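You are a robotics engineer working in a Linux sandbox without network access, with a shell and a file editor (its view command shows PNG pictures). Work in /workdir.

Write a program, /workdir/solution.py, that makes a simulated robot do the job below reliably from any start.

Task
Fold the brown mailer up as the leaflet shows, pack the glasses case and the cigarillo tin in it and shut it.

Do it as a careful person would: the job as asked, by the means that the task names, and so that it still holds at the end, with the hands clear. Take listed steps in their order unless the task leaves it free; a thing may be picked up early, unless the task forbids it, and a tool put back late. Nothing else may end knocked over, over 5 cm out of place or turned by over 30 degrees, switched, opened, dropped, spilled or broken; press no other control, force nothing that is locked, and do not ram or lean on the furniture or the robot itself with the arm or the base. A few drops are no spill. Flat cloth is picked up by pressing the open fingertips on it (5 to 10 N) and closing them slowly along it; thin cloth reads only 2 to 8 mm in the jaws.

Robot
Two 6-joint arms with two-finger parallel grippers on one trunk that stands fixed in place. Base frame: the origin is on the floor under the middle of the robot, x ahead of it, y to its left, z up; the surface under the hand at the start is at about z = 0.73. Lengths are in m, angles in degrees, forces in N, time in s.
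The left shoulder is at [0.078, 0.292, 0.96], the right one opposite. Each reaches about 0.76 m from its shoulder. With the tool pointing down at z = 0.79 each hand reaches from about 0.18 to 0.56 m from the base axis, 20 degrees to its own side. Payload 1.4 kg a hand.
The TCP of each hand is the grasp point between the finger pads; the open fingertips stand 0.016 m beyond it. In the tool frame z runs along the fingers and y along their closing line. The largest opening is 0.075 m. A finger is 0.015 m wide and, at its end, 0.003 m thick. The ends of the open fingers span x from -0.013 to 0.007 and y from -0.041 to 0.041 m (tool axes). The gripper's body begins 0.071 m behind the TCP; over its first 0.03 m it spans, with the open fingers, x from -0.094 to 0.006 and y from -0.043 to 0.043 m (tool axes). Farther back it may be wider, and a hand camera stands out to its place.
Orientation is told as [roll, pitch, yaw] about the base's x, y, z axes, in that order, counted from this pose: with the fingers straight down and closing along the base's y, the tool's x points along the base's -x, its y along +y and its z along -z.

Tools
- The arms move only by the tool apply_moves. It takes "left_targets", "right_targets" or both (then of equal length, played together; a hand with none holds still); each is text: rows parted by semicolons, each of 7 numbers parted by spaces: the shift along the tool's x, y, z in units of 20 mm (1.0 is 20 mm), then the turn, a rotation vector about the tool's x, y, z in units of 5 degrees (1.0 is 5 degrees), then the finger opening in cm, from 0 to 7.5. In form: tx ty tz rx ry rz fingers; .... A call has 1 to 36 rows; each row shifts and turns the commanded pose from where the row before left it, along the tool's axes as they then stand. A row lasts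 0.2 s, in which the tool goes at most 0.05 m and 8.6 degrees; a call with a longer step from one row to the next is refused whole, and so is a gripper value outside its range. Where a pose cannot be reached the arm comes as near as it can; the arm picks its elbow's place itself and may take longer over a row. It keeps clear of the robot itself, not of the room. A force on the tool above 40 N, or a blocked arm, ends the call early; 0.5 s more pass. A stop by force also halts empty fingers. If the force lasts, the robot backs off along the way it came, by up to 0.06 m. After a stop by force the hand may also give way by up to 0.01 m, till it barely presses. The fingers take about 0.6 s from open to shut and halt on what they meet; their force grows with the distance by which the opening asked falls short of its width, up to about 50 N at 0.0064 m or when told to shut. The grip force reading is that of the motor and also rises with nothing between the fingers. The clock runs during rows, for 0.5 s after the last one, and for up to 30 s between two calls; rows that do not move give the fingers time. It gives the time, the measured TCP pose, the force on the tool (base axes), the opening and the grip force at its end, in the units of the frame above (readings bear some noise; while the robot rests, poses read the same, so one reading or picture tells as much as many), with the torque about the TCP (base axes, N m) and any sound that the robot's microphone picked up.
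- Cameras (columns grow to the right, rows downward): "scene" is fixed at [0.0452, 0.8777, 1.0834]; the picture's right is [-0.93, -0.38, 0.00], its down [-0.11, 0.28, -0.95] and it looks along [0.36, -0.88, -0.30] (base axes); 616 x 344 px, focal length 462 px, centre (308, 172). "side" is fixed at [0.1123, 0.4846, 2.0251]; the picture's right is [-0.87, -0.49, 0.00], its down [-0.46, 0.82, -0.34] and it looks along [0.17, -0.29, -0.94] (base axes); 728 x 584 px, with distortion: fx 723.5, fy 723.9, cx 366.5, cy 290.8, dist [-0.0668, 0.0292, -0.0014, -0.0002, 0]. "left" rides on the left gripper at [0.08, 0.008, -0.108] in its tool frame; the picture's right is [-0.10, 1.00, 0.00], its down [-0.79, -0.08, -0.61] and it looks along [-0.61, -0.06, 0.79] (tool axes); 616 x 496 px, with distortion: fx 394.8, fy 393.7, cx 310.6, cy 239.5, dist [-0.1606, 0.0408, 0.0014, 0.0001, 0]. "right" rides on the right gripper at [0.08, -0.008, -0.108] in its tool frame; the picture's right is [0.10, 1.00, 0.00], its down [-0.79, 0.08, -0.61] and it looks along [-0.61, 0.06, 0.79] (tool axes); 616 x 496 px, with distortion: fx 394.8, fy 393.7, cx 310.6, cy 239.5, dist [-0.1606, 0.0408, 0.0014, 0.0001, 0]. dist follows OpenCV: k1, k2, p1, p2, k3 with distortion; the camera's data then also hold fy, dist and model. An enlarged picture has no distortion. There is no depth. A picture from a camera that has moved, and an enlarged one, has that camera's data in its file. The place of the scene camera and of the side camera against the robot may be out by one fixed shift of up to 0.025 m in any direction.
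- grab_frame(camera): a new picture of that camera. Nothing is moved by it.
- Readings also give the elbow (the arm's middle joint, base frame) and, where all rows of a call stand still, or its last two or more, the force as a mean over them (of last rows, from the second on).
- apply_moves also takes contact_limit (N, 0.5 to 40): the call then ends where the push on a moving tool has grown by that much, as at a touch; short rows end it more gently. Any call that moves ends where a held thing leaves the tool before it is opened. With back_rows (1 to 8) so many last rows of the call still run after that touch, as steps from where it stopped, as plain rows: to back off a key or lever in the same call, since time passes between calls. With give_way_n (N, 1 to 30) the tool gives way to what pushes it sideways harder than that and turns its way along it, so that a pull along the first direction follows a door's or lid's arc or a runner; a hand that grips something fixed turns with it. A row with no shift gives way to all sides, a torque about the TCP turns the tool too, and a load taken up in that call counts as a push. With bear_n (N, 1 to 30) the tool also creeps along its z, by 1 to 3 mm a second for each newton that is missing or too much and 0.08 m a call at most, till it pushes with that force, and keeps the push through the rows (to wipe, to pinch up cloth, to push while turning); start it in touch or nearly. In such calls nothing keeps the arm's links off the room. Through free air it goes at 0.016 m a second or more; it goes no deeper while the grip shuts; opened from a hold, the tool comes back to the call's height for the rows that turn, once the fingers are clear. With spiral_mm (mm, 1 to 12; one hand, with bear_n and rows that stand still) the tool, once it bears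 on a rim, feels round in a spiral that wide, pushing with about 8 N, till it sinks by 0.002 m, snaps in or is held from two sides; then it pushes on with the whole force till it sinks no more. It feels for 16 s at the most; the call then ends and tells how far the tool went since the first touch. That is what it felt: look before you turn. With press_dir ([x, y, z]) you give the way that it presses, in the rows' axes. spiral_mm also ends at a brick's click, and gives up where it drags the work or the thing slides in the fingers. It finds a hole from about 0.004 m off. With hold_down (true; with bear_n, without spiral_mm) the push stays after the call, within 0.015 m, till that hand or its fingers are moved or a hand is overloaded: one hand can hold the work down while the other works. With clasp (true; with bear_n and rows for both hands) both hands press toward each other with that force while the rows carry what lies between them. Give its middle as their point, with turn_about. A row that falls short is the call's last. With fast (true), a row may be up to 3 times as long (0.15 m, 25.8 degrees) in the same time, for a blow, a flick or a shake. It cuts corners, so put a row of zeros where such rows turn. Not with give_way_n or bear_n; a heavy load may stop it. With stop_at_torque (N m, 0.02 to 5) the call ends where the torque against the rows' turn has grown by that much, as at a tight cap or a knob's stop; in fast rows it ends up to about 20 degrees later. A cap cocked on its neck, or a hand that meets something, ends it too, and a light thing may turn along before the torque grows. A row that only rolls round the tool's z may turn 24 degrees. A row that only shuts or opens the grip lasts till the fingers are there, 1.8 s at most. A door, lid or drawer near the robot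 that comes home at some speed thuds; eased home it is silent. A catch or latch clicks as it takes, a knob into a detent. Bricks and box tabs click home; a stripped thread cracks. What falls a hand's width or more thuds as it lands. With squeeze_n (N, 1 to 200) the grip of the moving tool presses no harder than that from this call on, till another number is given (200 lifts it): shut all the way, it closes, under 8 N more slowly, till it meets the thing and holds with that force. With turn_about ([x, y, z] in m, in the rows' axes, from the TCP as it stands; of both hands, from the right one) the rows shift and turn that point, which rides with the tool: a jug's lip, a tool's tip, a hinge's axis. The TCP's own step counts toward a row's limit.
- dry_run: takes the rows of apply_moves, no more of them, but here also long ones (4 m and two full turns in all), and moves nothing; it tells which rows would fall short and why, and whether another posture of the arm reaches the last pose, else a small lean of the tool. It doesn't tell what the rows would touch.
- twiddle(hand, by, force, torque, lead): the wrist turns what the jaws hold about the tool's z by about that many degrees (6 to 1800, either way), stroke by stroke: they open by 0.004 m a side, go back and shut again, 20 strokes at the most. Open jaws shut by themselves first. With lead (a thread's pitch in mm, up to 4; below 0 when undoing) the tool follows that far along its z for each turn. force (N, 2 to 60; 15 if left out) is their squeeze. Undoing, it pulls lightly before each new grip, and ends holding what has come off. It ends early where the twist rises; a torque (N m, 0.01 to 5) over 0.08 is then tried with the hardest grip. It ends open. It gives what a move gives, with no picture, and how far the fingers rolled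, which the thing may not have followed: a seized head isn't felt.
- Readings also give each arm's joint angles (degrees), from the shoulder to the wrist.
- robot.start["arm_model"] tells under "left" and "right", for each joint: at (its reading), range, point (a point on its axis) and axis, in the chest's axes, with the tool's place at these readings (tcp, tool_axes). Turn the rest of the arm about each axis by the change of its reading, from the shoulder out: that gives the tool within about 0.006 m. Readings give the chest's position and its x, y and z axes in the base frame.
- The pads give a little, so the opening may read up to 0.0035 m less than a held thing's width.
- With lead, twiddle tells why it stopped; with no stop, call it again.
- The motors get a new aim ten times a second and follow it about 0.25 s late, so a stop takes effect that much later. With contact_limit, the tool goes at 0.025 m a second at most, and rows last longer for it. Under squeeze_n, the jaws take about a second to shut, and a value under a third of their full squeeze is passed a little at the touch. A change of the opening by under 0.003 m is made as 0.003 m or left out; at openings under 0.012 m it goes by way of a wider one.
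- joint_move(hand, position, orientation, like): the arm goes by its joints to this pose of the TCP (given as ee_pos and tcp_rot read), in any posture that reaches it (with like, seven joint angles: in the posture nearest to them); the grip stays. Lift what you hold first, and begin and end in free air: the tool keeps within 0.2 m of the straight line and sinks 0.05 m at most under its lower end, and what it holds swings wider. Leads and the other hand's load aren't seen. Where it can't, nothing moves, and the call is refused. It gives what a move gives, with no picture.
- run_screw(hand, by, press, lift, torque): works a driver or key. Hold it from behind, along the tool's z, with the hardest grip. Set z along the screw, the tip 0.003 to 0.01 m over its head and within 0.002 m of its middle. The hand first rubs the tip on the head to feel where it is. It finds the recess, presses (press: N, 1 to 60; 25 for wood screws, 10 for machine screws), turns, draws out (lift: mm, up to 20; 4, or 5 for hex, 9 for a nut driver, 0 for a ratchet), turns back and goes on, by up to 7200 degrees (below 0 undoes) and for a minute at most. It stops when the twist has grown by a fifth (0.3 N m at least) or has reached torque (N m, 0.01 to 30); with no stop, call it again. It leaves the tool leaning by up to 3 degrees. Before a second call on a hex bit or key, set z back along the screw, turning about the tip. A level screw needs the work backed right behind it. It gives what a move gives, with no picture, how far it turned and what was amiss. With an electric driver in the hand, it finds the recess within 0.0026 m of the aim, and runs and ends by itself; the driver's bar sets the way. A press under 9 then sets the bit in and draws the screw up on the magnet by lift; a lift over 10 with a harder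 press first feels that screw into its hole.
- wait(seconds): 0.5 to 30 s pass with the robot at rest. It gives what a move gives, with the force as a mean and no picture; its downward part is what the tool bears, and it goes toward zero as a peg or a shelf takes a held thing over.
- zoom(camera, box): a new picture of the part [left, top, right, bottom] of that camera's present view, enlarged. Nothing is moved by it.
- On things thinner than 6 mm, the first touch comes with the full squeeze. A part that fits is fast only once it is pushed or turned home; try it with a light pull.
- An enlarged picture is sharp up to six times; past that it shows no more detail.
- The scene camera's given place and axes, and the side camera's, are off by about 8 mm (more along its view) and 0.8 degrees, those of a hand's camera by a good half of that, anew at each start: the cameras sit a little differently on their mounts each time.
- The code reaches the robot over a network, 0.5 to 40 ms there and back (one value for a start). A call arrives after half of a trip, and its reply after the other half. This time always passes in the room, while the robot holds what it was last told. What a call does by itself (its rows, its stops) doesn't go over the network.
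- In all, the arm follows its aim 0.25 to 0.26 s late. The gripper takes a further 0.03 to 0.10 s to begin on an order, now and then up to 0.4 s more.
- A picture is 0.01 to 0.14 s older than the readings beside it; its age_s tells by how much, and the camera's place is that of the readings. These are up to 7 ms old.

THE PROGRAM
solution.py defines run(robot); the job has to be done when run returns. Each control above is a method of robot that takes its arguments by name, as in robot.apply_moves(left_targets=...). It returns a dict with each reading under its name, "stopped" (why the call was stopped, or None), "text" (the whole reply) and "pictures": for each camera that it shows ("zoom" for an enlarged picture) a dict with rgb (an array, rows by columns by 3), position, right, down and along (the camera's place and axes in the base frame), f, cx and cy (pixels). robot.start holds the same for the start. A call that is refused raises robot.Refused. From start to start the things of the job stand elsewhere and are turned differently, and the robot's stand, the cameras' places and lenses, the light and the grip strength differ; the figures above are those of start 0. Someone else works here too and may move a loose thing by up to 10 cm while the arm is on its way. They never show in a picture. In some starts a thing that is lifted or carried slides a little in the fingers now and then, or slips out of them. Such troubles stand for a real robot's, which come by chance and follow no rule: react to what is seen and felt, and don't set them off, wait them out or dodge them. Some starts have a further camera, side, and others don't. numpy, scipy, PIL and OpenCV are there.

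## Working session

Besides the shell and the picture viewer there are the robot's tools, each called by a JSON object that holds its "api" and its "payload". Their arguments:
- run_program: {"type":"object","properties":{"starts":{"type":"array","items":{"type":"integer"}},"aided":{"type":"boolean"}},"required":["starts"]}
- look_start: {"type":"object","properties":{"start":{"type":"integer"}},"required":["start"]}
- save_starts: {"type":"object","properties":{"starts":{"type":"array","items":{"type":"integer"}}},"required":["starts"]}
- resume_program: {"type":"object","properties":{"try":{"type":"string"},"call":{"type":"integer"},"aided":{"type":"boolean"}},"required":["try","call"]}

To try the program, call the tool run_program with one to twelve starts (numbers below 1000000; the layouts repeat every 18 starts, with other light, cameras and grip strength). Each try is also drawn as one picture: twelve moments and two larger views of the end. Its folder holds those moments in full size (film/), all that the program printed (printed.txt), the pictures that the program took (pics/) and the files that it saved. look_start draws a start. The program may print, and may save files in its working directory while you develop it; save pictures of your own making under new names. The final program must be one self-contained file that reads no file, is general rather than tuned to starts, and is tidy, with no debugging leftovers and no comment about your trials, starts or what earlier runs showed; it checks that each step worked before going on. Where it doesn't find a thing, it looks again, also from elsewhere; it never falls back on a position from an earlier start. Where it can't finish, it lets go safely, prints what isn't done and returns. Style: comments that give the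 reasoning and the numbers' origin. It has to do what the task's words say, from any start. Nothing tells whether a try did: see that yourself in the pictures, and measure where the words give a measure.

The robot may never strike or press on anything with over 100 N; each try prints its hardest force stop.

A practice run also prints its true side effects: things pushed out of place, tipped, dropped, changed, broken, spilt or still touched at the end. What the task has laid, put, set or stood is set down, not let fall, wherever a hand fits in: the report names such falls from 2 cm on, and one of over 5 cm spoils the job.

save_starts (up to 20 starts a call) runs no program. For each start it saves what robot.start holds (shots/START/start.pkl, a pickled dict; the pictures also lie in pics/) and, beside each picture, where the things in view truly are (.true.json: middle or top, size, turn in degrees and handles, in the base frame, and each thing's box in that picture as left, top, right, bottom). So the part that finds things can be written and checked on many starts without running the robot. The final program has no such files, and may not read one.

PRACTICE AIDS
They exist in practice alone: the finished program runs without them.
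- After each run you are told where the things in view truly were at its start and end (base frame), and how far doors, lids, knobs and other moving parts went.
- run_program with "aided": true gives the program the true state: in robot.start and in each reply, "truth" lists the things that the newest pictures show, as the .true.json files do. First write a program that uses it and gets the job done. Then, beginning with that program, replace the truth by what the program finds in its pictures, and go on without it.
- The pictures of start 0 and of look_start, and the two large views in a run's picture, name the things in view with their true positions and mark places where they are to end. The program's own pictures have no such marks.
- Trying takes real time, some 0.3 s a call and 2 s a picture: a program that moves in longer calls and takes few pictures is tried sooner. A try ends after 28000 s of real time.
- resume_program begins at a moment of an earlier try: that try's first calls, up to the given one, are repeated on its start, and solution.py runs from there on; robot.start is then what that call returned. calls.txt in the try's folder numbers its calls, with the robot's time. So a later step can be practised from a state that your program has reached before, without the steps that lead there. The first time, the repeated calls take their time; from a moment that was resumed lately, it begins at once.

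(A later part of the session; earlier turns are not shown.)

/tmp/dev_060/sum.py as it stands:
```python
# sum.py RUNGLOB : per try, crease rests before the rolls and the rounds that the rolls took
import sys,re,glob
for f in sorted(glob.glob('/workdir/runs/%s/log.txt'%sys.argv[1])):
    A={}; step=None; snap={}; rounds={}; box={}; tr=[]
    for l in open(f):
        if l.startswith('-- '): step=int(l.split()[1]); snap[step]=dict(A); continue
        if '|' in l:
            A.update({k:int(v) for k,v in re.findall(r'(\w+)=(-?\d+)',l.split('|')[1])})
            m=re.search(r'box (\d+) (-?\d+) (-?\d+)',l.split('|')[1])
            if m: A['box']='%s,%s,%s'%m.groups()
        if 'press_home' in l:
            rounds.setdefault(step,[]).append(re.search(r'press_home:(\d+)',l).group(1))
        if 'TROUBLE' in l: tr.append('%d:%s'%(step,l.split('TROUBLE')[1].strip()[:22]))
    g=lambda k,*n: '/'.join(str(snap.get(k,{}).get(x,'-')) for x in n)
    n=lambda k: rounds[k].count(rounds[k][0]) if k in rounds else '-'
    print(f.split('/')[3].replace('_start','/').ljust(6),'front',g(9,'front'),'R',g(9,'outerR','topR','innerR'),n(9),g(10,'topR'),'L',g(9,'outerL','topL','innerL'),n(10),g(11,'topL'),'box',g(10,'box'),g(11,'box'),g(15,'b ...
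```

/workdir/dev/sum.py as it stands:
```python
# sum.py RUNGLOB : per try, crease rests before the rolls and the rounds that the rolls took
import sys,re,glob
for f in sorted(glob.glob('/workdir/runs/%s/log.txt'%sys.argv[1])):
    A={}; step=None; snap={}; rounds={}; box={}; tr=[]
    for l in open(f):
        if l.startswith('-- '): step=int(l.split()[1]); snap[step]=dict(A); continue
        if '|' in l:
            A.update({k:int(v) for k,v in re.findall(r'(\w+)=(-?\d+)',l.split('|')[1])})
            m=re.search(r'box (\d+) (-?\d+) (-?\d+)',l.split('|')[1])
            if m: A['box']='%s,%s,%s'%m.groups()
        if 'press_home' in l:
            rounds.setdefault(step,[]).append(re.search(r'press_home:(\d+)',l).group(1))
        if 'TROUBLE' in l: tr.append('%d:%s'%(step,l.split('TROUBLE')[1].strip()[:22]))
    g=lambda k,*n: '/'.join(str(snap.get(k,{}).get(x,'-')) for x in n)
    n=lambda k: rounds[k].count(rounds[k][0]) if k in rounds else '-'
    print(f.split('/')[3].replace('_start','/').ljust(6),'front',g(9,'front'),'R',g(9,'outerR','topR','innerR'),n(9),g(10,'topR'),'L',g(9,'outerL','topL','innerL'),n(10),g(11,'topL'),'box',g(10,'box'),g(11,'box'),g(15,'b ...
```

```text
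truly, parts that move: brown mailer left inner wall turns from 90 (shut) to 0 (open) degrees: 0 at the start, -1.2 to 14.9 on the way, 1.3 at the end; brown mailer left wall top turns from 90 (shut) to 0 (open) degrees: 0 at the start, 0 to 81.6 on the way, 42.5 at the end; brown mailer left front ear turns from 90 (shut) to 0 (open) degrees: -0 at the start, -36.1 to 152.7 on the way, 85.4 at the end; brown mailer left outer wall turns from 90 (shut) to 0 (open) degrees: -0 at the start, -0.1 to 51.8 on the way, 23.3 at the end; brown mailer left back ear turns from 90 (shut) to 0 (open) degrees: 0 at the start, 0 to 158.4 on the way, 89.6 at the end; brown mailer left lid wing turns from 90 (shut) to 0 (open) degrees: 0 at the start, 0 to 0.2 on the way, 0.1 at the end; brown mailer right front ear turns from 90 (shut) to 0 (open) degrees: -0 at the start, -40.7 to 153.5 on the way, 85.7 at the end; brown mailer right inner wall turns from 90 (shut) to 0 (open) degrees: 0 at the start, -0.8 to 14.9 on the way, 1.5 at the end
178.8 #124 TROUBLE the panel did not come up
467.1 #314 TROUBLE the left arm cannot reach [0.5 0.3 0.8]
471.4 #316 TROUBLE the left arm has no room to work
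473.3 #318 TROUBLE the left arm has no room to work
Not done: raise the back wall and roll the right side (the left arm has no room to work).
The hands could not be parked (the left arm has no room to work).
END 476 s

start 53: the program ran to its end; ended at 772 s after 507 calls; force stops 0; side effects: none; picture: runs/061_start53/film.png
truly, at the start (base frame, m): brown mailer middle [0.463, 0.17, 0.731], turned -124.0 degrees; glasses case middle [0.438, -0.151, 0.748], turned -149.0 degrees; brown mailer inside top [0.466, 0.168, 0.733], turned -124.0 degrees; cigarillo tin middle [0.483, -0.226, 0.747], turned -149.0 degrees; brown mailer right front ear middle [0.319, 0.12, 0.731], turned to -0.0 degrees (shut 90.0, open 0.0); brown mailer front wall middle [0.385, 0.221, 0.731], turned to 0.0 degrees (shut 90.0, open 0.0); brown mailer right outer wall middle [0.389, 0.06, 0.731], turned to -0.0 degrees (shut 90.0, open 0.0); brown mailer right wall top middle [0.369, 0.029, 0.731], turned to 0.0 degrees (shut 90.0, open 0.0); brown mailer right inner wall middle [0.348, -0.002, 0.731], turned to 0.0 degrees (shut 90.0, open 0.0); brown mailer right back ear middle [0.472, 0.018, 0.731], turned to 0.0 degrees (shut 90.0, open 0.0); brown mailer left front ear middle [0.453, 0.322, 0.731], turned to -0.0 degrees (shut 90.0, open 0.0); brown mailer back wall middle [0.54, 0.119, 0.731], turned to -0.0 degrees (shut 90.0, open 0.0); brown mailer left outer wall middle [0.536, 0.281, 0.731], turned to -0.0 degrees (shut 90.0, open 0.0); grey parts board middle [0.46, -0.188, 0.734], turned -149.0 degrees; brown mailer right lid wing middle [0.554, -0.026, 0.731], turned to 0.0 degrees (shut 90.0, open 0.0); brown mailer left wall top middle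 [0.557, 0.312, 0.731], turned to 0.0 degrees (shut 90.0, open 0.0)
truly, at the end (base frame, m): brown mailer middle [0.384, 0.171, 0.731], turned -90.0 degrees; glasses case middle [0.381, 0.173, 0.743], turned -90.0 degrees; cigarillo tin middle [0.379, 0.173, 0.763], turned -89.0 degrees; brown mailer left wall top middle [0.383, 0.266, 0.8], turned to 82.4 degrees (shut 90.0, open 0.0); brown mailer left front ear middle [0.35, 0.266, 0.764], turned to 89.5 degrees (shut 90.0, open 0.0); brown mailer left outer wall middle [0.383, 0.269, 0.766], turned to 89.6 degrees (shut 90.0, open 0.0); brown mailer left inner wall middle [0.383, 0.262, 0.767], turned to 97.0 degrees (shut 90.0, open 0.0); brown mailer left lid wing middle [0.385, 0.254, 0.772], turned to 97.7 degrees (shut 90.0, open 0.0); brown mailer left back ear middle [0.415, 0.266, 0.764], turned to 89.5 degrees (shut 90.0, open 0.0); grey parts board middle [0.46, -0.188, 0.734], turned -149.0 degrees; brown mailer lid middle [0.384, 0.171, 0.797], turned to 91.4 degrees (shut 90.0, open 0.0); brown mailer front wall middle [0.324, 0.17, 0.765], turned to 89.4 degrees (shut 90.0, open 0.0); brown mailer tuck flap middle [0.328, 0.17, 0.764], turned to 88.2 degrees (shut 90.0, open 0.0); brown mailer back wall middle [0.442, 0.171, 0.766], turned to 90.8 degrees (shut 90.0, open 0.0); brown mailer right wall top middle [0.384, 0.075, 0.8], turned to 87.0 degrees (shut 90.0, open 0.0); brown mailer right front ear middle [0.351, 0.075, 0.764], turned to 89.5 degrees (shut 90.0, open 0.0)
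truly, parts that move: brown mailer right front ear turns from 90 (shut) to 0 (open) degrees: -0 at the start, -27.8 to 153.5 on the way, 89.5 at the end; brown mailer front wall turns from 90 (shut) to 0 (open) degrees: 0 at the start, 0 to 146.5 on the way, 89.4 at the end; brown mailer right outer wall turns from 90 (shut) to 0 (open) degrees: -0 at the start, -0 to 90.4 on the way, 89.6 at the end; brown mailer right wall top turns from 90 (shut) to 0 (open) degrees: 0 at the start, 0 to 98.2 on the way, 87 at the end; brown mailer right inner wall turns from 90 (shut) to 0 (open) degrees: 0 at the start, 0 to 110.2 on the way, 92.3 at the end; brown mailer right back ear turns from 90 (shut) to 0 (open) degrees: 0 at the start, 0 to 155.8 on the way, 89.5 at the end; brown mailer left front ear turns from 90 (shut) to 0 (open) degrees: -0 at the start, -22.2 to 153.2 on the way, 89.5 at the end; brown mailer back wall turns from 90 (shut) to 0 (open) degrees: -0 at the start, -0.4 to 91.5 on the way, 90.8 at the end
END 772 s
```

```bash
cd /workdir; python3 dev/sum.py '061_*'; echo; awk '/^-- 11 /,/^-- 13 /' runs/061_start41/log.txt | cut -c1-190 | head -75
```

```text
061/39 front 88 R 49/54/7 1 90 L 26/40/1 2 81 box 388,172,4 397,172,0 389,165,-2 
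061/41 front 84 R 49/38/31 2 82 L 17/45/4 1 89 box 377,166,1 381,166,2 - 8:the panel did not come 11:stopped in row 5 (righ 12:the cigarillo tin does 12:the cigarillo tin does 12:the cigarillo tin does
061/42 front 87 R 48/53/5 1 90 L 27/37/6 1 90 box 385,174,4 389,173,2 382,168,2 4:the panel did not come
061/43 front 88 R 48/54/6 2 90 L 23/42/5 2 86 box 387,171,4 392,167,2 383,158,2 
061/44 front 85 R 48/51/10 2 88 L 23/44/1 1 81 box 378,178,6 387,179,3 383,170,2 
061/45 front 86 R 49/55/9 1 91 L 24/40/5 1 85 box 383,164,7 385,164,5 383,163,3 3:stopped in row 2 (righ 4:the panel did not come
061/46 front 85 R 48/52/9 2 80 L 25/43/1 1 83 box 375,175,2 380,173,0 376,165,2 
061/47 front 85 R 49/51/10 4 81 L 25/40/4 1 86 box 378,172,4 382,170,2 376,169,1 
061/49 front 88 R 46/49/9 2 89 L 23/43/3 2 84 box 376,175,5 382,175,2 375,167,1 
061/51 front 85 R 47/51/9 2 90 L 24/43/5 1 80 box 381,168,4 389,168,0 376,161,-1 11:stopped in row 5 (righ
061/52 front 87 R 49/54/2 - - L 24/43/1 - - box - - - 4:the panel did not come 9:the left arm cannot re 9:the left arm has no ro 9:the left arm has no ro
061/53 front 86 R 49/53/5 2 87 L 23/43/1 2 82 box 384,177,2 390,176,0 383,169,0 

-- 11 pack the glasses case #349
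531.6 #350 travel:1041 |  | l [-75 248 223] e[-3 -1 -1] g75 F[-2 0 -1]
   best (1, 27, 27)
   best 10
542.3 #351 travel:1041 |  | r [133 -376 110] e[1 -2 -4] g75 F[-4 0 0]
544.9 #353 travel:1041 |  | r [176 -419 38] e[-3 -3 -5] g75 F[0 1 2]
548.6 #358 pick_up:1759 |  | r [176 -416 14] e[-2 0 0] g75 F[-1 0 4]
551.1 #359 pick_up:1761 |  case 567 -229 748 235 t0 | r [177 -418 13] e[-1 -1 0] g52 F[-1 -1 4]
552.6 #360 pick_up:1764 |  case 564 -229 771 235 t1 | r [174 -419 34] e[-4 -2 -9] g52 F[0 0 -2]
558.5 #361 travel:1041 |  case 348 -36 825 1 t2 | r [-39 -202 92] e[-2 -4 -8] g52 F[2 1 -2]
558.5 #364 pack:1782 0.4s LOOK m0.91 box [-0.4  6.6 -0.2] wingR+5 
561.7 #365 pack:1784 |  case 382 162 823 2 t2 | r [2 -4 93] e[4 -6 -8] g52 F[-3 -5 -2]
565.4 #371 pack:1787 |  case 382 166 827 2 t1 | r [1 0 95] e[3 -3 5] g52 F[2 3 -1]
   STOP stopped in row 5 (right hand): the arm was blocked; the commanded pose is now the measured one
569.8 #376 pack:1789 |  box 382 166 2 t3 case 378 165 777 2 t2 | r [-5 0 47] e[0 0 0] g52 F[1 1 -1]
569.8 #376 TROUBLE stopped in row 5 (right hand): the arm was blocked; the commanded pose is now the measured
582.3 #377 travel:1041 |  box 392 117 10 t0 case 562 -223 778 235 t2 | r [171 -412 45] e[-4 5 2] g52 F[-4 -1 0]
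583.9 #378 hands_off:1974 |  case 566 -223 750 235 t2 | r [176 -412 19] e[0 4 6] g52 F[0 0 1]
585.7 #379 let_go:1233 |  case 566 -223 748 235 t0 | r [176 -412 19] e[1 4 5] g59 F[-1 0 1]
   best 0.04
587.6 #380 let_go:1240 |  case 563 -224 748 235 t0 | r [161 -399 103] e[0 7 3] g59 F[0 0 -2]
587.6 #383 recover:1988 0.3s LOOK m0.96 box [2.7 6.6 0.2] wingR+4 
   place [380. 170.   0.]
592.7 #384 travel:1041 |  | r [-159 -351 229] e[0 0 5] g75 F[2 -1 1]
   best (0, -90)
596.3 #385 travel:1041 |  | l [-60 30 89] e[-1 0 -2] g40 F[-2 2 1]
596.3 #388 drag:1367 0.4s LOOK m0.94 box [2.6 6.4 0.3] wingR+4 
598.1 #389 drag:1368 |  | l [-64 34 46] e[-5 4 0] g40 F[1 0 1]
599.4 #390 drag:1369 |  box 390 117 10 t0 | l [-61 31 45] e[-2 1 -1] g3 F[1 1 4]
601.8 #391 slide:1347 | front=91 box 374 165 1 t0 | l [-63 91 44] e[-4 2 -2] g3 F[2 -2 0]
606.0 #396 let_go:1233 |  box 375 166 -1 t0 | l [-55 26 45] e[1 0 -1] g40 F[0 0 -1]
   best 0.05
607.3 #397 let_go:1240 |  | l [-57 27 97] e[-1 2 -3] g40 F[0 0 -2]
607.3 #400 drag:1373 0.3s LOOK m0.95 box [2.1 5.8 0.8] wingR+3 
611.1 #401 travel:1041 |  | l [-80 249 222] e[-2 1 -2] g75 F[-1 -1 0]
   best (1, 27, 27)
   best 10
615.8 #402 travel:1041 |  | r [150 -377 120] e[1 2 6] g75 F[-5 -1 1]
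618.4 #404 travel:1041 |  | r [196 -393 50] e[0 8 7] g75 F[0 0 2]
622.1 #409 pick_up:1759 |  | r [196 -400 20] e[0 1 7] g75 F[0 1 1]
624.6 #410 pick_up:1761 |  case 567 -219 749 236 t0 | r [197 -400 20] e[1 1 6] g52 F[0 1 4]
626.1 #411 pick_up:1764 |  case 564 -220 775 236 t1 | r [194 -401 44] e[-2 0 1] g52 F[0 0 -3]
632.0 #412 travel:1041 |  case 339 -39 831 0 t0 | r [-39 -197 104] e[-2 0 4] g52 F[2 1 -2]
632.0 #415 pack:1782 0.4s LOOK m0.82 box [2.1 5.8 0.8] wingR+3 
635.5 #416 pack:1784 |  case 381 160 835 0 t1 | r [0 0 107] e[2 -3 6] g52 F[-4 -4 -1]
639.1 #422 pack:1787 |  case 375 157 814 0 t2 | r [-6 -3 86] e[-4 -6 -5] g52 F[1 0 -1]
644.0 #427 pack:1789 |  box 375 166 -1 t4 case 378 160 752 0 t1 | r [-5 0 24] e[-3 -2 4] g52 F[0 0 0]
645.2 #428 pack:1793 |  box 376 167 -1 t2 case 381 164 746 0 t1 | r [-2 4 18] e[0 1 12] g52 F[0 -1 2]
646.3 #429 pack:1794 |  case 381 164 745 0 t2 | r [-1 4 18] e[1 2 10] g59 F[0 1 0]
648.6 #430 pack:1795 |  box 377 167 -1 t0 case 381 164 743 0 t0 | r [-24 -14 121] e[-2 3 10] g59 F[3 4 0]
648.6 #433 pack:1796 0.4s LOOK m0.88 box [1.7 5.3 0.7]  
-- 12 pack the cigarillo tin #433
650.9 #434 travel:1041 |  | l [-81 250 224] e[-1 2 0] g75 F[-1 -1 -1]
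   best (1, 27, 27)
   best 0
657.5 #435 travel:1041 |  | r [106 -448 126] e[-1 2 4] g75 F[-4 0 0]
660.6 #437 travel:1041 |  | r [138 -472 44] e[-3 7 0] g75 F[3 0 -1]
664.9 #443 pick_up:1759 |  | r [140 -478 19] e[0 1 6] g75 F[1 0 1]
667.6 #444 pick_up:1761 |   tin 518 -298 747 236 t0 | r [142 -478 19] e[1 1 5] g48 F[0 1 4]
669.0 #445 pick_up:1764 |   tin 517 -298 774 236 t1 | r [140 -478 45] e[-1 0 2] g48 F[-1 0 -3]
674.4 #446 travel:1041 |   tin 344 -31 832 0 t1 | r [-38 -195 106] e[-1 3 6] g48 F[2 1 -2]
674.4 #449 pack:1782 0.4s LOOK m0.82 box [1.7 5.1 0.6]  
678.0 #450 pack:1784 |   tin 381 166 834 0 t2 | r [-1 2 109] e[1 0 8] g48 F[-3 -4 -1]
681.7 #456 pack:1787 |   tin 381 167 828 0 t1 | r [-2 3 101] e[0 0 11] g48 F[0 0 -2]
684.7 #459 pack:1789 | lid=-2 case 381 164 744 0 t0  tin 387 175 783 0 t3 | r [4 11 58] e[6 9 17] g48 F[0 1 1]
684.7 #459 TROUBLE the cigarillo tin does not go into the box
698.0 #460 travel:1041 | lid=-1 wingR=-1 box 380 131 -1 t0 case 385 128 743 -1 t0  tin 517 -293 775 234 t2 | r [142 -473 47] e[0 5 3] g48 F[-3 1 1]
699.5 #461 hands_off:1974 |   tin 515 -294 748 234 t2 | r [140 -474 19] e[-2 5 6] g48 F[0 0 3]
700.9 #462 let_go:1233 |   tin 515 -294 747 234 t0 | r [142 -474 19] e[1 5 6] g55 F[0 0 1]
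   best 0.04
702.8 #463 let_go:1240 |   tin 514 -294 747 234 t0 | r [126 -463 102] e[-1 5 2] g55 F[-1 -1 -1]
702.8 #466 recover:1988 0.3s LOOK m0.96 box [2.5 5.8 0.2] wingR+3 
705.0 #467 travel:1041 |  | l [-87 284 224] e[-1 2 0] g75 F[-1 0 0]
   best (1, 22, 22)
   best 0
```

```bash
cd /workdir; awk '/^-- 9 /,/^END/' runs/061_start52/log.txt | grep -v "travel\|lift_off" | cut -c1-190 | head -60; grep -n "place" runs/061_start52/log.txt | head
```

```text
-- 9 raise the back wall and roll the right side #256
   hold right [ -6. -11.   5.] [ 22. -23.  -9.]
401.9 #261 hold:1270 0.4s LOOK m0.95 box [-0.2  1.7 -0.1] topR+3 
405.0 #262 hold:1278 |  | r [-9 -13 4] e[-3 -2 -1] g0 F[-1 -1 21]
   option -4
408.2 #266 back_wall:1593 0.4s LOOK m0.88 box [-0.1  2.1 -0.2] topR+3 
410.1 #267 back_wall:1595 |  | l [86 93 20] e[-3 -2 -8] g30 F[0 0 1]
411.4 #268 back_wall:1596 |  | l [87 93 20] e[-2 -2 -8] g2 F[-2 1 3]
414.9 #269 back_wall:1610 | back=50 box 413 174 0 t0 | l [51 100 32] e[-10 5 -14] g2 F[5 2 -6]
417.1 #270 back_wall:1618 | back=15 | l [76 95 40] e[0 0 -3] g30 F[-3 0 1]
417.1 #273 back_wall:1619 0.9s LOOK m0.86 box [0.2 1.9 0.2] topL+3 topR+3 
   best -4
420.1 #274 back_wall:1595 |  | l [79 93 29] e[-2 -2 -6] g30 F[-4 0 0]
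421.4 #275 back_wall:1596 |  | l [77 95 30] e[-4 0 -5] g2 F[-5 1 0]
425.4 #277 slide:1347 | outerR=48 box 395 167 1 t0 | l [59 88 30] e[-4 0 -6] g2 F[5 1 2] r [-24 -22 19] e[-2 -3 -6] g0 F[2 3 -1]
431.6 #283 back_wall:1607 | back=14 box 391 167 1 t0 | r [2 -14 5] e[-4 0 0] g0 F[-1 -1 20]
431.6 #286 back_wall:1608 0.9s LOOK m0.83 box [ 0.5  3.  -0.5] topL+5 topR+3 bearR-3 
435.9 #287 back_wall:1610 | bearL=89 back=65 box 387 170 3 t0 | l [39 99 33] e[-12 4 -12] g2 F[3 1 0]
437.9 #288 back_wall:1618 | outerL=23 back=22 box 388 170 3 t0 | l [64 93 42] e[-2 -2 -4] g30 F[-2 -1 0]
437.9 #291 back_wall:1619 1.8s LOOK m0.76 box [ 0.2  1.4 -0.2] topL+5 topR+3 bearR-3 
   best -12
441.9 #292 back_wall:1595 |  | l [74 93 33] e[-2 -2 -5] g30 F[-5 0 1]
443.2 #293 back_wall:1596 | bearL=91 | l [73 95 34] e[-3 0 -4] g2 F[-4 1 1]
447.8 #294 back_wall:1610 | bearL=88 back=80 box 385 171 5 t0 | l [32 97 30] e[-9 2 -11] g2 F[3 1 2]
450.1 #295 back_wall:1618 | back=30 | l [57 93 42] e[0 -2 -3] g30 F[-2 0 1]
450.1 #298 back_wall:1619 0.9s LOOK m0.82 box [ 0.5  1.3 -0.6] topL+5 topR+3 bearR-3 
   best -20
453.5 #299 back_wall:1595 |  | l [69 93 37] e[-1 -2 -5] g30 F[-5 0 0]
455.0 #300 back_wall:1596 | bearL=90 box 385 171 4 t0 | l [67 95 38] e[-3 0 -4] g2 F[-4 0 0]
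458.9 #302 slide:1347 |  box 383 171 0 t1 | l [72 89 38] e[-8 2 -3] g2 F[-5 2 3] r [7 -18 24] e[2 1 0] g0 F[2 3 -2]
467.1 #311 back_wall:1607 | outerR=47 back=32 box 397 162 0 t0 | r [-4 -10 4] e[-4 -1 -1] g0 F[0 -1 22]
467.1 #314 back_wall:1608 2.0s LOOK m0.80 box [ 0.2  1.  -0.1] topL+5 topR+3 bearR-3 
467.1 #314 back_wall:1610 |  | l [65 95 37] e[4 -7 -4] g2 F[4 1 0]
467.1 #314 TROUBLE the left arm cannot reach [0.5 0.3 0.8]
470.1 #315 recover:1982 |  | r [-6 -7 9] e[-1 2 4] g0 F[-2 -3 22]
471.4 #316 let_go:1233 |  | l [64 96 38] e[3 -6 -4] g30 F[5 -1 0]
471.4 #316 TROUBLE the left arm has no room to work
472.2 #317 recover:1982 |  | r [-7 -7 9] e[-1 2 4] g0 F[-2 -2 22]
473.3 #318 let_go:1233 |  | l [64 96 38] e[3 -6 -4] g30 F[5 -1 -1]
473.3 #318 TROUBLE the left arm has no room to work
474.1 #319 recover:1982 |  | r [-7 -7 9] e[-1 2 4] g0 F[-3 -3 22]
475.2 #320 let_go:1233 |  | l [64 96 38] e[3 -6 -4] g30 F[5 -1 0]
Not done: raise the back wall and roll the right side (the left arm has no room to work).
476.4 #321 let_go:1233 |  | l [64 96 38] e[3 -6 -3] g30 F[5 0 -1]
The hands could not be parked (the left arm has no room to work).
END 476 s
36:   place [420. 170.  -2.]
```

```bash
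cd /workdir; grep -c STOP runs/061_*/log.txt | tr '\n' ' ' | sed 's/runs.061_start//g; s/.log.txt//g'; echo; grep STOP runs/061_*/log.txt | cut -c1-110; for s in 39 41 42 43 44 45 46 47 49 51 53; do echo -n "$s: "; tail -3 runs/061_start$s/log.txt | head -2 | sed 's/.*| //' | tr '\n' ' '; echo; done; grep -n -A3 "^ *376" runs/061_start41/calls.txt | cut -c1-400
```

```text
39:0 41:2 42:2 43:2 44:1 45:2 46:0 47:0 49:2 51:4 52:0 53:3 
runs/061_start41/log.txt:   STOP stopped in row 34 (right hand): the held thing left the tool; the commanded p
runs/061_start41/log.txt:   STOP stopped in row 5 (right hand): the arm was blocked; the commanded pose is now
runs/061_start42/log.txt:   STOP stopped in row 31 (right hand): the held thing left the tool; the commanded p
runs/061_start42/log.txt:   STOP stopped in row 7 (left hand): the held thing left the tool; the commanded pos
runs/061_start43/log.txt:   STOP stopped in row 31 (right hand): the held thing left the tool; the commanded p
runs/061_start43/log.txt:   STOP stopped in row 1 (right hand): the held thing left the tool; the commanded po
runs/061_start44/log.txt:   STOP stopped in row 31 (right hand): the held thing left the tool; the commanded p
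runs/061_start45/log.txt:   STOP stopped in row 2 (right hand): the force on the tool passed its limit at 40 N
runs/061_start45/log.txt:   STOP stopped in row 28 (right hand): the held thing left the tool; the commanded p
runs/061_start49/log.txt:   STOP stopped in row 34 (right hand): the held thing left the tool; the commanded p
runs/061_start49/log.txt:   STOP stopped in row 25 (left hand): the held thing left the tool; the commanded po
runs/061_start51/log.txt:   STOP stopped in row 34 (right hand): the held thing left the tool; the commanded p
runs/061_start51/log.txt:   STOP stopped in row 5 (right hand): the arm was blocked; the commanded pose is now
runs/061_start51/log.txt:   STOP stopped in row 31 (right hand): the held thing left the tool; the commanded p
runs/061_start51/log.txt:   STOP stopped in row 1 (right hand): the held thing left the tool; the commanded po
runs/061_start53/log.txt:   STOP stopped in row 34 (left hand): the held thing left the tool; the commanded po
runs/061_start53/log.txt:   STOP stopped in row 1 (left hand): the held thing left the tool; the commanded pos
runs/061_start53/log.txt:   STOP stopped in row 31 (right hand): the held thing left the tool; the commanded p
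39: l [-97 248 224] e[-4 -3 0] g75 F[-1 -2 -2] r [-78 -419 221] e[-1 0 -3] g74 F[2 1 1] 
41: l [-78 276 226] e[1 2 2] g75 F[-2 0 0] r [-83 -394 228] e[0 2 4] g75 F[2 0 1] 
42: l [-72 256 221] e[0 1 -3] g75 F[-3 -2 0] r [-105 -413 225] e[-3 2 1] g75 F[2 1 1] 
43: l [-72 263 223] e[-3 -1 -1] g75 F[-3 -1 -2] r [-101 -406 222] e[-3 -1 -2] g75 F[2 1 0] 
44: l [-68 253 223] e[-4 1 -1] g75 F[-2 -2 -2] r [-112 -416 223] e[-5 0 -1] g74 F[2 1 1] 
45: l [-70 257 223] e[-2 2 -1] g74 F[-2 -1 -2] r [-100 -414 222] e[0 1 -2] g75 F[2 1 1] 
46: l [-67 254 221] e[-3 -3 -3] g74 F[-1 -1 -1] r [-92 -413 222] e[1 0 -2] g75 F[2 1 1] 
47: l [-69 248 221] e[-2 -1 -3] g75 F[-1 -2 -2] r [-88 -422 221] e[-1 -2 -3] g75 F[2 1 0] 
49: l [-68 253 220] e[-1 2 -4] g74 F[-2 -1 0] r [-82 -416 224] e[-3 2 0] g74 F[0 1 1] 
51: l [-80 254 223] e[-2 -2 -1] g75 F[-2 -1 -1] r [-72 -415 222] e[-2 0 -2] g74 F[2 1 0] 
53: l [-83 248 222] e[-1 -1 -2] g75 F[-3 -2 -1] r [-86 -421 223] e[-1 -1 -1] g75 F[2 1 1] 
376:376 569.8 s apply_moves
377-377 582.3 s apply_moves
378-378 583.9 s apply_moves
379-379 585.7 s apply_moves
```

```bash
cd /workdir; awk '/^-- 11 /,/^-- 12 /' runs/061_start51/log.txt | cut -c1-190 | head -40 | grep -v best; for s in 39 42 43 44 45 46 47 49 53; do echo -n "$s: "; grep "pack:1789" runs/061_start$s/log.txt | sed 's/.*pack:1789//' | tr '\n' ' '; echo; done; ls runs/061_start41 runs/061_start41/film | head -50 | tr '\n' ' '
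```

```text
-- 11 pack the glasses case #347
526.6 #348 travel:1041 |  | l [-88 250 223] e[-1 0 -1] g75 F[-2 -1 -1]
532.9 #349 travel:1041 |  box 387 162 -1 t0 | r [93 -388 120] e[-1 -3 -2] g75 F[-4 -1 -1]
535.9 #351 travel:1041 |  | r [114 -371 38] e[-5 -3 -5] g75 F[3 1 -1]
538.0 #354 pick_up:1759 |  | r [114 -368 12] e[-5 1 -1] g75 F[0 0 1]
540.7 #355 pick_up:1761 |  case 513 -192 748 137 t0 | r [116 -368 12] e[-3 1 -2] g52 F[-1 -1 4]
542.0 #356 pick_up:1764 |  case 510 -192 774 137 t1 | r [112 -368 36] e[-7 1 -7] g52 F[1 0 -2]
545.3 #357 travel:1041 |  case 347 -28 829 180 t2 | r [-42 -201 95] e[-5 -4 -5] g52 F[1 0 -2]
545.3 #360 pack:1782 0.4s LOOK m0.96 box [0.3 3.4 1.2]  
548.5 #361 pack:1784 |  case 382 162 823 179 t3 | r [-2 -4 93] e[0 -7 -8] g52 F[-4 -5 -1]
552.2 #367 pack:1787 |  case 380 164 820 180 t3 | r [-5 -3 90] e[-3 -6 -1] g52 F[2 2 -1]
   STOP stopped in row 5 (right hand): the arm was blocked; the commanded pose is now the measured one
556.6 #372 pack:1789 |  box 387 162 -1 t1 case 380 163 778 180 t3 | r [-7 -2 48] e[0 0 0] g52 F[-1 -1 -1]
556.6 #372 TROUBLE stopped in row 5 (right hand): the arm was blocked; the commanded pose is now the measured
568.6 #373 travel:1041 |  box 381 162 0 t0 case 503 -197 772 137 t2 | r [110 -364 39] e[-12 0 -4] g52 F[-2 -1 0]
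570.1 #374 hands_off:1974 |  case 510 -196 749 136 t1 | r [117 -363 16] e[-5 1 3] g52 F[0 0 2]
571.5 #375 let_go:1233 |  case 510 -196 748 136 t0 | r [117 -363 14] e[-5 1 0] g59 F[-1 -1 2]
573.4 #376 let_go:1240 |  case 509 -196 748 136 t0 | r [106 -379 99] e[-4 -2 -1] g59 F[0 0 -2]
573.4 #379 recover:1988 0.4s LOOK m0.94 box [-0.3  0.1  0.2]  
575.6 #380 travel:1041 |  | l [-81 258 223] e[-1 0 -1] g75 F[2 1 0]
578.6 #381 travel:1041 |  | r [99 -387 123] e[-4 0 1] g75 F[-4 -1 0]
581.4 #383 travel:1041 |  | r [124 -357 44] e[-4 -2 1] g75 F[3 1 0]
585.6 #389 pick_up:1759 |  | r [124 -356 15] e[-4 -1 2] g75 F[1 -1 1]
588.3 #390 pick_up:1761 |  case 508 -195 748 136 t0 | r [124 -356 14] e[-4 -1 1] g52 F[-1 -1 4]
589.6 #391 pick_up:1764 |  case 505 -195 775 136 t1 | r [121 -357 40] e[-7 -1 -3] g52 F[0 0 -3]
593.0 #392 travel:1041 | back=89 case 336 -40 828 180 t2 | r [-45 -200 96] e[-8 -3 -4] g52 F[1 0 -3]
593.0 #395 pack:1782 0.4s LOOK m0.96 box [-0.6  0.7  0.1]  
596.4 #396 pack:1784 |  case 375 161 832 180 t1 | r [-2 -2 98] e[0 -5 -2] g52 F[-4 -5 -1]
600.2 #402 pack:1787 |  case 372 161 821 180 t1 | r [-6 -3 87] e[-4 -5 -2] g52 F[-1 0 1]
605.0 #407 pack:1789 |  box 381 162 0 t1 case 371 160 750 180 t1 | r [-8 -3 17] e[-6 -5 -3] g52 F[0 0 -1]
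606.1 #408 pack:1793 |  box 381 162 0 t0 case 374 163 744 180 t0 | r [-5 1 10] e[-3 -2 4] g52 F[-1 0 3]
607.7 #409 pack:1794 |  box 379 162 -1 t0 case 373 163 744 180 t0 | r [-3 1 9] e[-1 -2 1] g58 F[1 2 1]
610.0 #410 pack:1795 | lid=-1 case 373 163 743 180 t0 | r [-25 -18 110] e[-3 -1 1] g58 F[3 4 0]
610.0 #413 pack:1796 0.4s LOOK m0.95 box [-0.1  0.7  0.6]  
-- 12 pack the cigarillo tin #413
39:  |  case 387 170 746 1 t2 | r [-8 0 14] e[-6 -2 -7] g52 F[1 0 0]  |   tin 384 163 770 -1 t3 | r [-7 -1 34] e[-5 -4 -7] g48 F[-1 0 0] 
42:  |  box 387 168 3 t1 case 379 172 750 3 t1 | r [-8 0 14] e[-6 -2 -6] g52 F[0 -1 0]  | lid=-2  tin 375 171 773 2 t0 | r [-7 0 38] e[-5 -2 -3] g48 F[0 0 1] 
43:  |  box 387 158 4 t1 case 381 157 750 2 t1 | r [-6 -4 15] e[-4 -6 -6] g52 F[-1 0 0]  | lid=-3 case 379 156 744 1 t0  tin 381 160 775 3 t1 | r [-3 2 41] e[-1 0 0] g47 F[0 1 1] 
44:  |  box 385 171 2 t0 case 379 176 745 182 t1 | r [-5 0 16] e[-3 -3 -5] g52 F[0 -2 1]  | lid=-2  tin 374 169 768 182 t2 | r [-9 -1 34] e[-7 -3 -7] g48 F[-1 -1 0] 
45:  |  box 385 164 5 t2 case 379 161 748 5 t2 | r [-4 1 16] e[-2 -2 -5] g52 F[-1 0 2]  | lid=-3 case 380 163 744 5 t0  tin 387 173 781 4 t2 | r [5 12 51] e[7 10 10] g48 F[0 -1 1] 
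46:  |  box 376 165 1 t2 case 377 163 748 1 t1 | r [-4 -4 11] e[-2 -6 -9] g52 F[1 0 1]  | lid=-4 box 377 166 1 t2 case 379 167 745 1 t2  tin 393 172 784 1 t3 | r [10 8 49] e[12 5 8] g48 F[1 0 2] 
47:  |  case 371 167 750 182 t1 | r [-9 -4 15] e[-7 -6 -6] g52 F[-1 0 0]  |   tin 368 167 771 181 t1 | r [-8 -2 34] e[-6 -5 -7] g47 F[1 0 -1] 
49:  |  case 372 172 747 181 t2 | r [-8 -1 14] e[-6 -4 -7] g52 F[0 1 1]  |   tin 368 171 768 181 t2 | r [-8 -1 34] e[-6 -4 -7] g48 F[0 0 1] 
53:  |  case 380 169 746 0 t2 | r [-6 -4 9] e[-4 -7 -11] g52 F[-2 -1 0]  | lid=-2 case 382 172 744 0 t0  tin 378 170 769 1 t1 | r [-6 -3 34] e[-4 -5 -7] g48 F[0 1 1] 
runs/061_start41: calls.txt film film.png kin.pkl log.txt looks.pkl pics printed.txt s1.pkl s10.pkl s11.pkl s12.pkl s2.pkl s3.pkl s4.pkl s5.pkl s6.pkl s7.pkl s8.pkl s9.pkl solution.py  runs/061_start41/film: 00_0s.png 01_28s.png 02_76s.png 03_103s.png 04_139s.png 05_211s.png 06_267s.png 07_380s.png 08_473s.png 09_593s.png 10_823s.png 11_885s.png 
```

```bash
cd /workdir; cat dev/body.py; grep -n "def off_card" -A16 dev/est.py
```

```text
# ---------------------------------------------------------------- the robot's body and its softness

TIP = np.array([0, 0, 0.016])           # between the fingertips (tool axes)
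HEEL = np.array([0.006, 0, -0.071])     # the edge of the gripper's body on the camera's side
APEX = np.array([0.006, 0.039, 0.0135])  # the corner of an open fingertip that the hand's camera sees

# Balls (x, y, z, radius) that fill one finger and the gripper with its camera, and the boxes of the trunk's
# beam and its two shoulders; sized from the task's figures and from pictures of the robot.
FINGER = np.array([(0, 1.5, 12, 5), (-1, 3, -2, 7), (-14, 3, -2, 7), (-2, 5, -18, 8), (-16, 5, -18, 8), (-30, 4, -18, 7),
                   (-4, 8, -36, 11), (-24, 8, -36, 10), (-46, 5, -36, 9)]
                  + [(x, 12, -58, 14) for x in (-6, -25, -44, -63, -83)]) / 1000
PALM = np.array([(x, y, -77, 14) for x in (-8, -44, -80) for y in (-32, 0, 32)]
                + [(-44, 0, z, 31) for z in (-100, -125, -150, -175)]
                + [(-86, 0, -97, 18), (88, 0, -118, 26)] + [(x, 0, -116, 9) for x in (0, 18, 36, 54)]) / 1000
TRUNK = np.array([[(-0.2, -0.48, 0.78), (0, 0.24, 0.89), (0, -0.36, 0.89)], [(0.147, 0.48, 0.892), (0.12, 0.36, 1), (0.12, -0.24, 1)]])
# How near to the trunk the robot lets these balls and the wrist's four be commanded, as dry runs tell, plus 8 mm for friction.
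SHY = np.r_[[0.021] * 2 * len(FINGER), [0.014] * (len(PALM) - 5), [0.009] * 9] + 0.008

STIFF = np.array([80, 80, 80, 10, 10, 10])  # N m per radian that a joint lags, from force readings against lag
# The share of a joint's lag by which its link gives way unread, within the friction band and beyond it.
GIVE, FLEX = np.array([0.3, 0.1, 0.08, 0.17, 0.2, 0.2]), 0.05


def balls(kin, q, grip):
    """The hand (opened by grip cm), the wrist and the arm as balls in the base frame."""
    p, R, pts, axs = kin.fk(q)
    finger = FINGER + [0, grip / 200, 0, 0]
    hand = np.vstack([finger, finger * [1, -1, 1, 1], PALM])
    arch = np.cross(unit(pts[3] - pts[2]), axs[2]) * 0.03
    motor = axs[4] * np.sign(axs[4] @ (pts[4] - pts[3]))
    limb = [(*(pts[4] + motor * 0.012), 0.035), (*(pts[4] + motor * 0.034), 0.036),
            (*((pts[3] + pts[4]) / 2 + motor * 0.035), 0.032), (*pts[3], 0.046), (*pts[2], 0.045)]
    limb += [(*(pts[3] + (pts[2] - pts[3] + arch) * t), 0.033) for t in (0.17, 0.33, 0.5, 0.67, 0.83)]
    limb += [(*(pts[2] + (pts[1] - pts[2]) * t), 0.036) for t in (0.2, 0.4)]
    return np.vstack([np.column_stack([hand[:, :3] @ R.T + p, hand[:, 3]]), limb])


def apart(a, b):
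    return (cdist(a[:, :3], b[:, :3]) - a[:, 3:] - b[:, 3]).min()


def off_box(centres, radii, low, high):
    return (np.linalg.norm(np.maximum(np.maximum(low - centres, centres - high), 0), axis=-1) - radii).min()


def off_trunk(b, margin):
    hand = b[:len(SHY)]
    return off_box(hand[:, None, :3], (hand[:, 3] + margin)[:, None], *TRUNK)


def gravity_torque(kin, q):
    """Rough masses will do: this only scales the sag and the shoulder's friction."""
    p, R, pts, axs = kin.fk(q)
    tau = np.zeros(6)
    for kg, at, n in ((1.0, p + R @ [-0.044, 0, -0.13], 6), (0.6, pts[3], 3),
                      (0.6, (pts[2] + pts[3]) / 2, 3), (1.0, (pts[1] + pts[2]) / 2, 2)):
        d = at - pts[:n]
        tau[:n] += 9.8 * kg * (d[:, 0] * axs[:n, 1] - d[:, 1] * axs[:n, 0])
    return tau


def dead_band(kin, q):
    """How far short of its command friction leaves each joint, as the readings show it."""
    return np.radians([0.4, 0.15 + 0.13 * abs(gravity_torque(kin, q)[1]), 0.75, 0.7, 0.65, 0.6])


def bend(kin, q, lag):
    band = 1.3 * dead_band(kin, q)
    return FLEX * lag + (GIVE - FLEX) * np.clip(lag, -band, band)
93:    def off_card(self, b, only=NAMES, **folds):
94-        """The least distance from the balls b to these panels."""
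95-        Rs, ts = self.panels(**folds)
96-        k = [NAMES.index(n) for n in only]
97-        return off_box(np.einsum('kji,nkj->nki', Rs[k], b[:, None, :3] - ts[k]), b[:, 3:], BOUNDS[0][k], BOUNDS[1][k])
98-
99-    def reset(self, i, mean, sd):
100-        self.x[i], self.P[i, :], self.P[:, i] = mean, 0, 0
101-        self.P[i, i] = np.square(sd)
102-
103-    def observe(self, i, value, sd):
104-        gain = self.P[:, i] @ np.linalg.inv(self.P[np.ix_(i, i)] + sd ** 2 * np.eye(len(i)))
105-        self.x, self.P = self.x + gain @ (value - self.x[i]), self.P - gain @ self.P[i]
106-
107-    def hinge(self, name):
108-        return self.at['fold'][HINGES.index(name)]
109-
```

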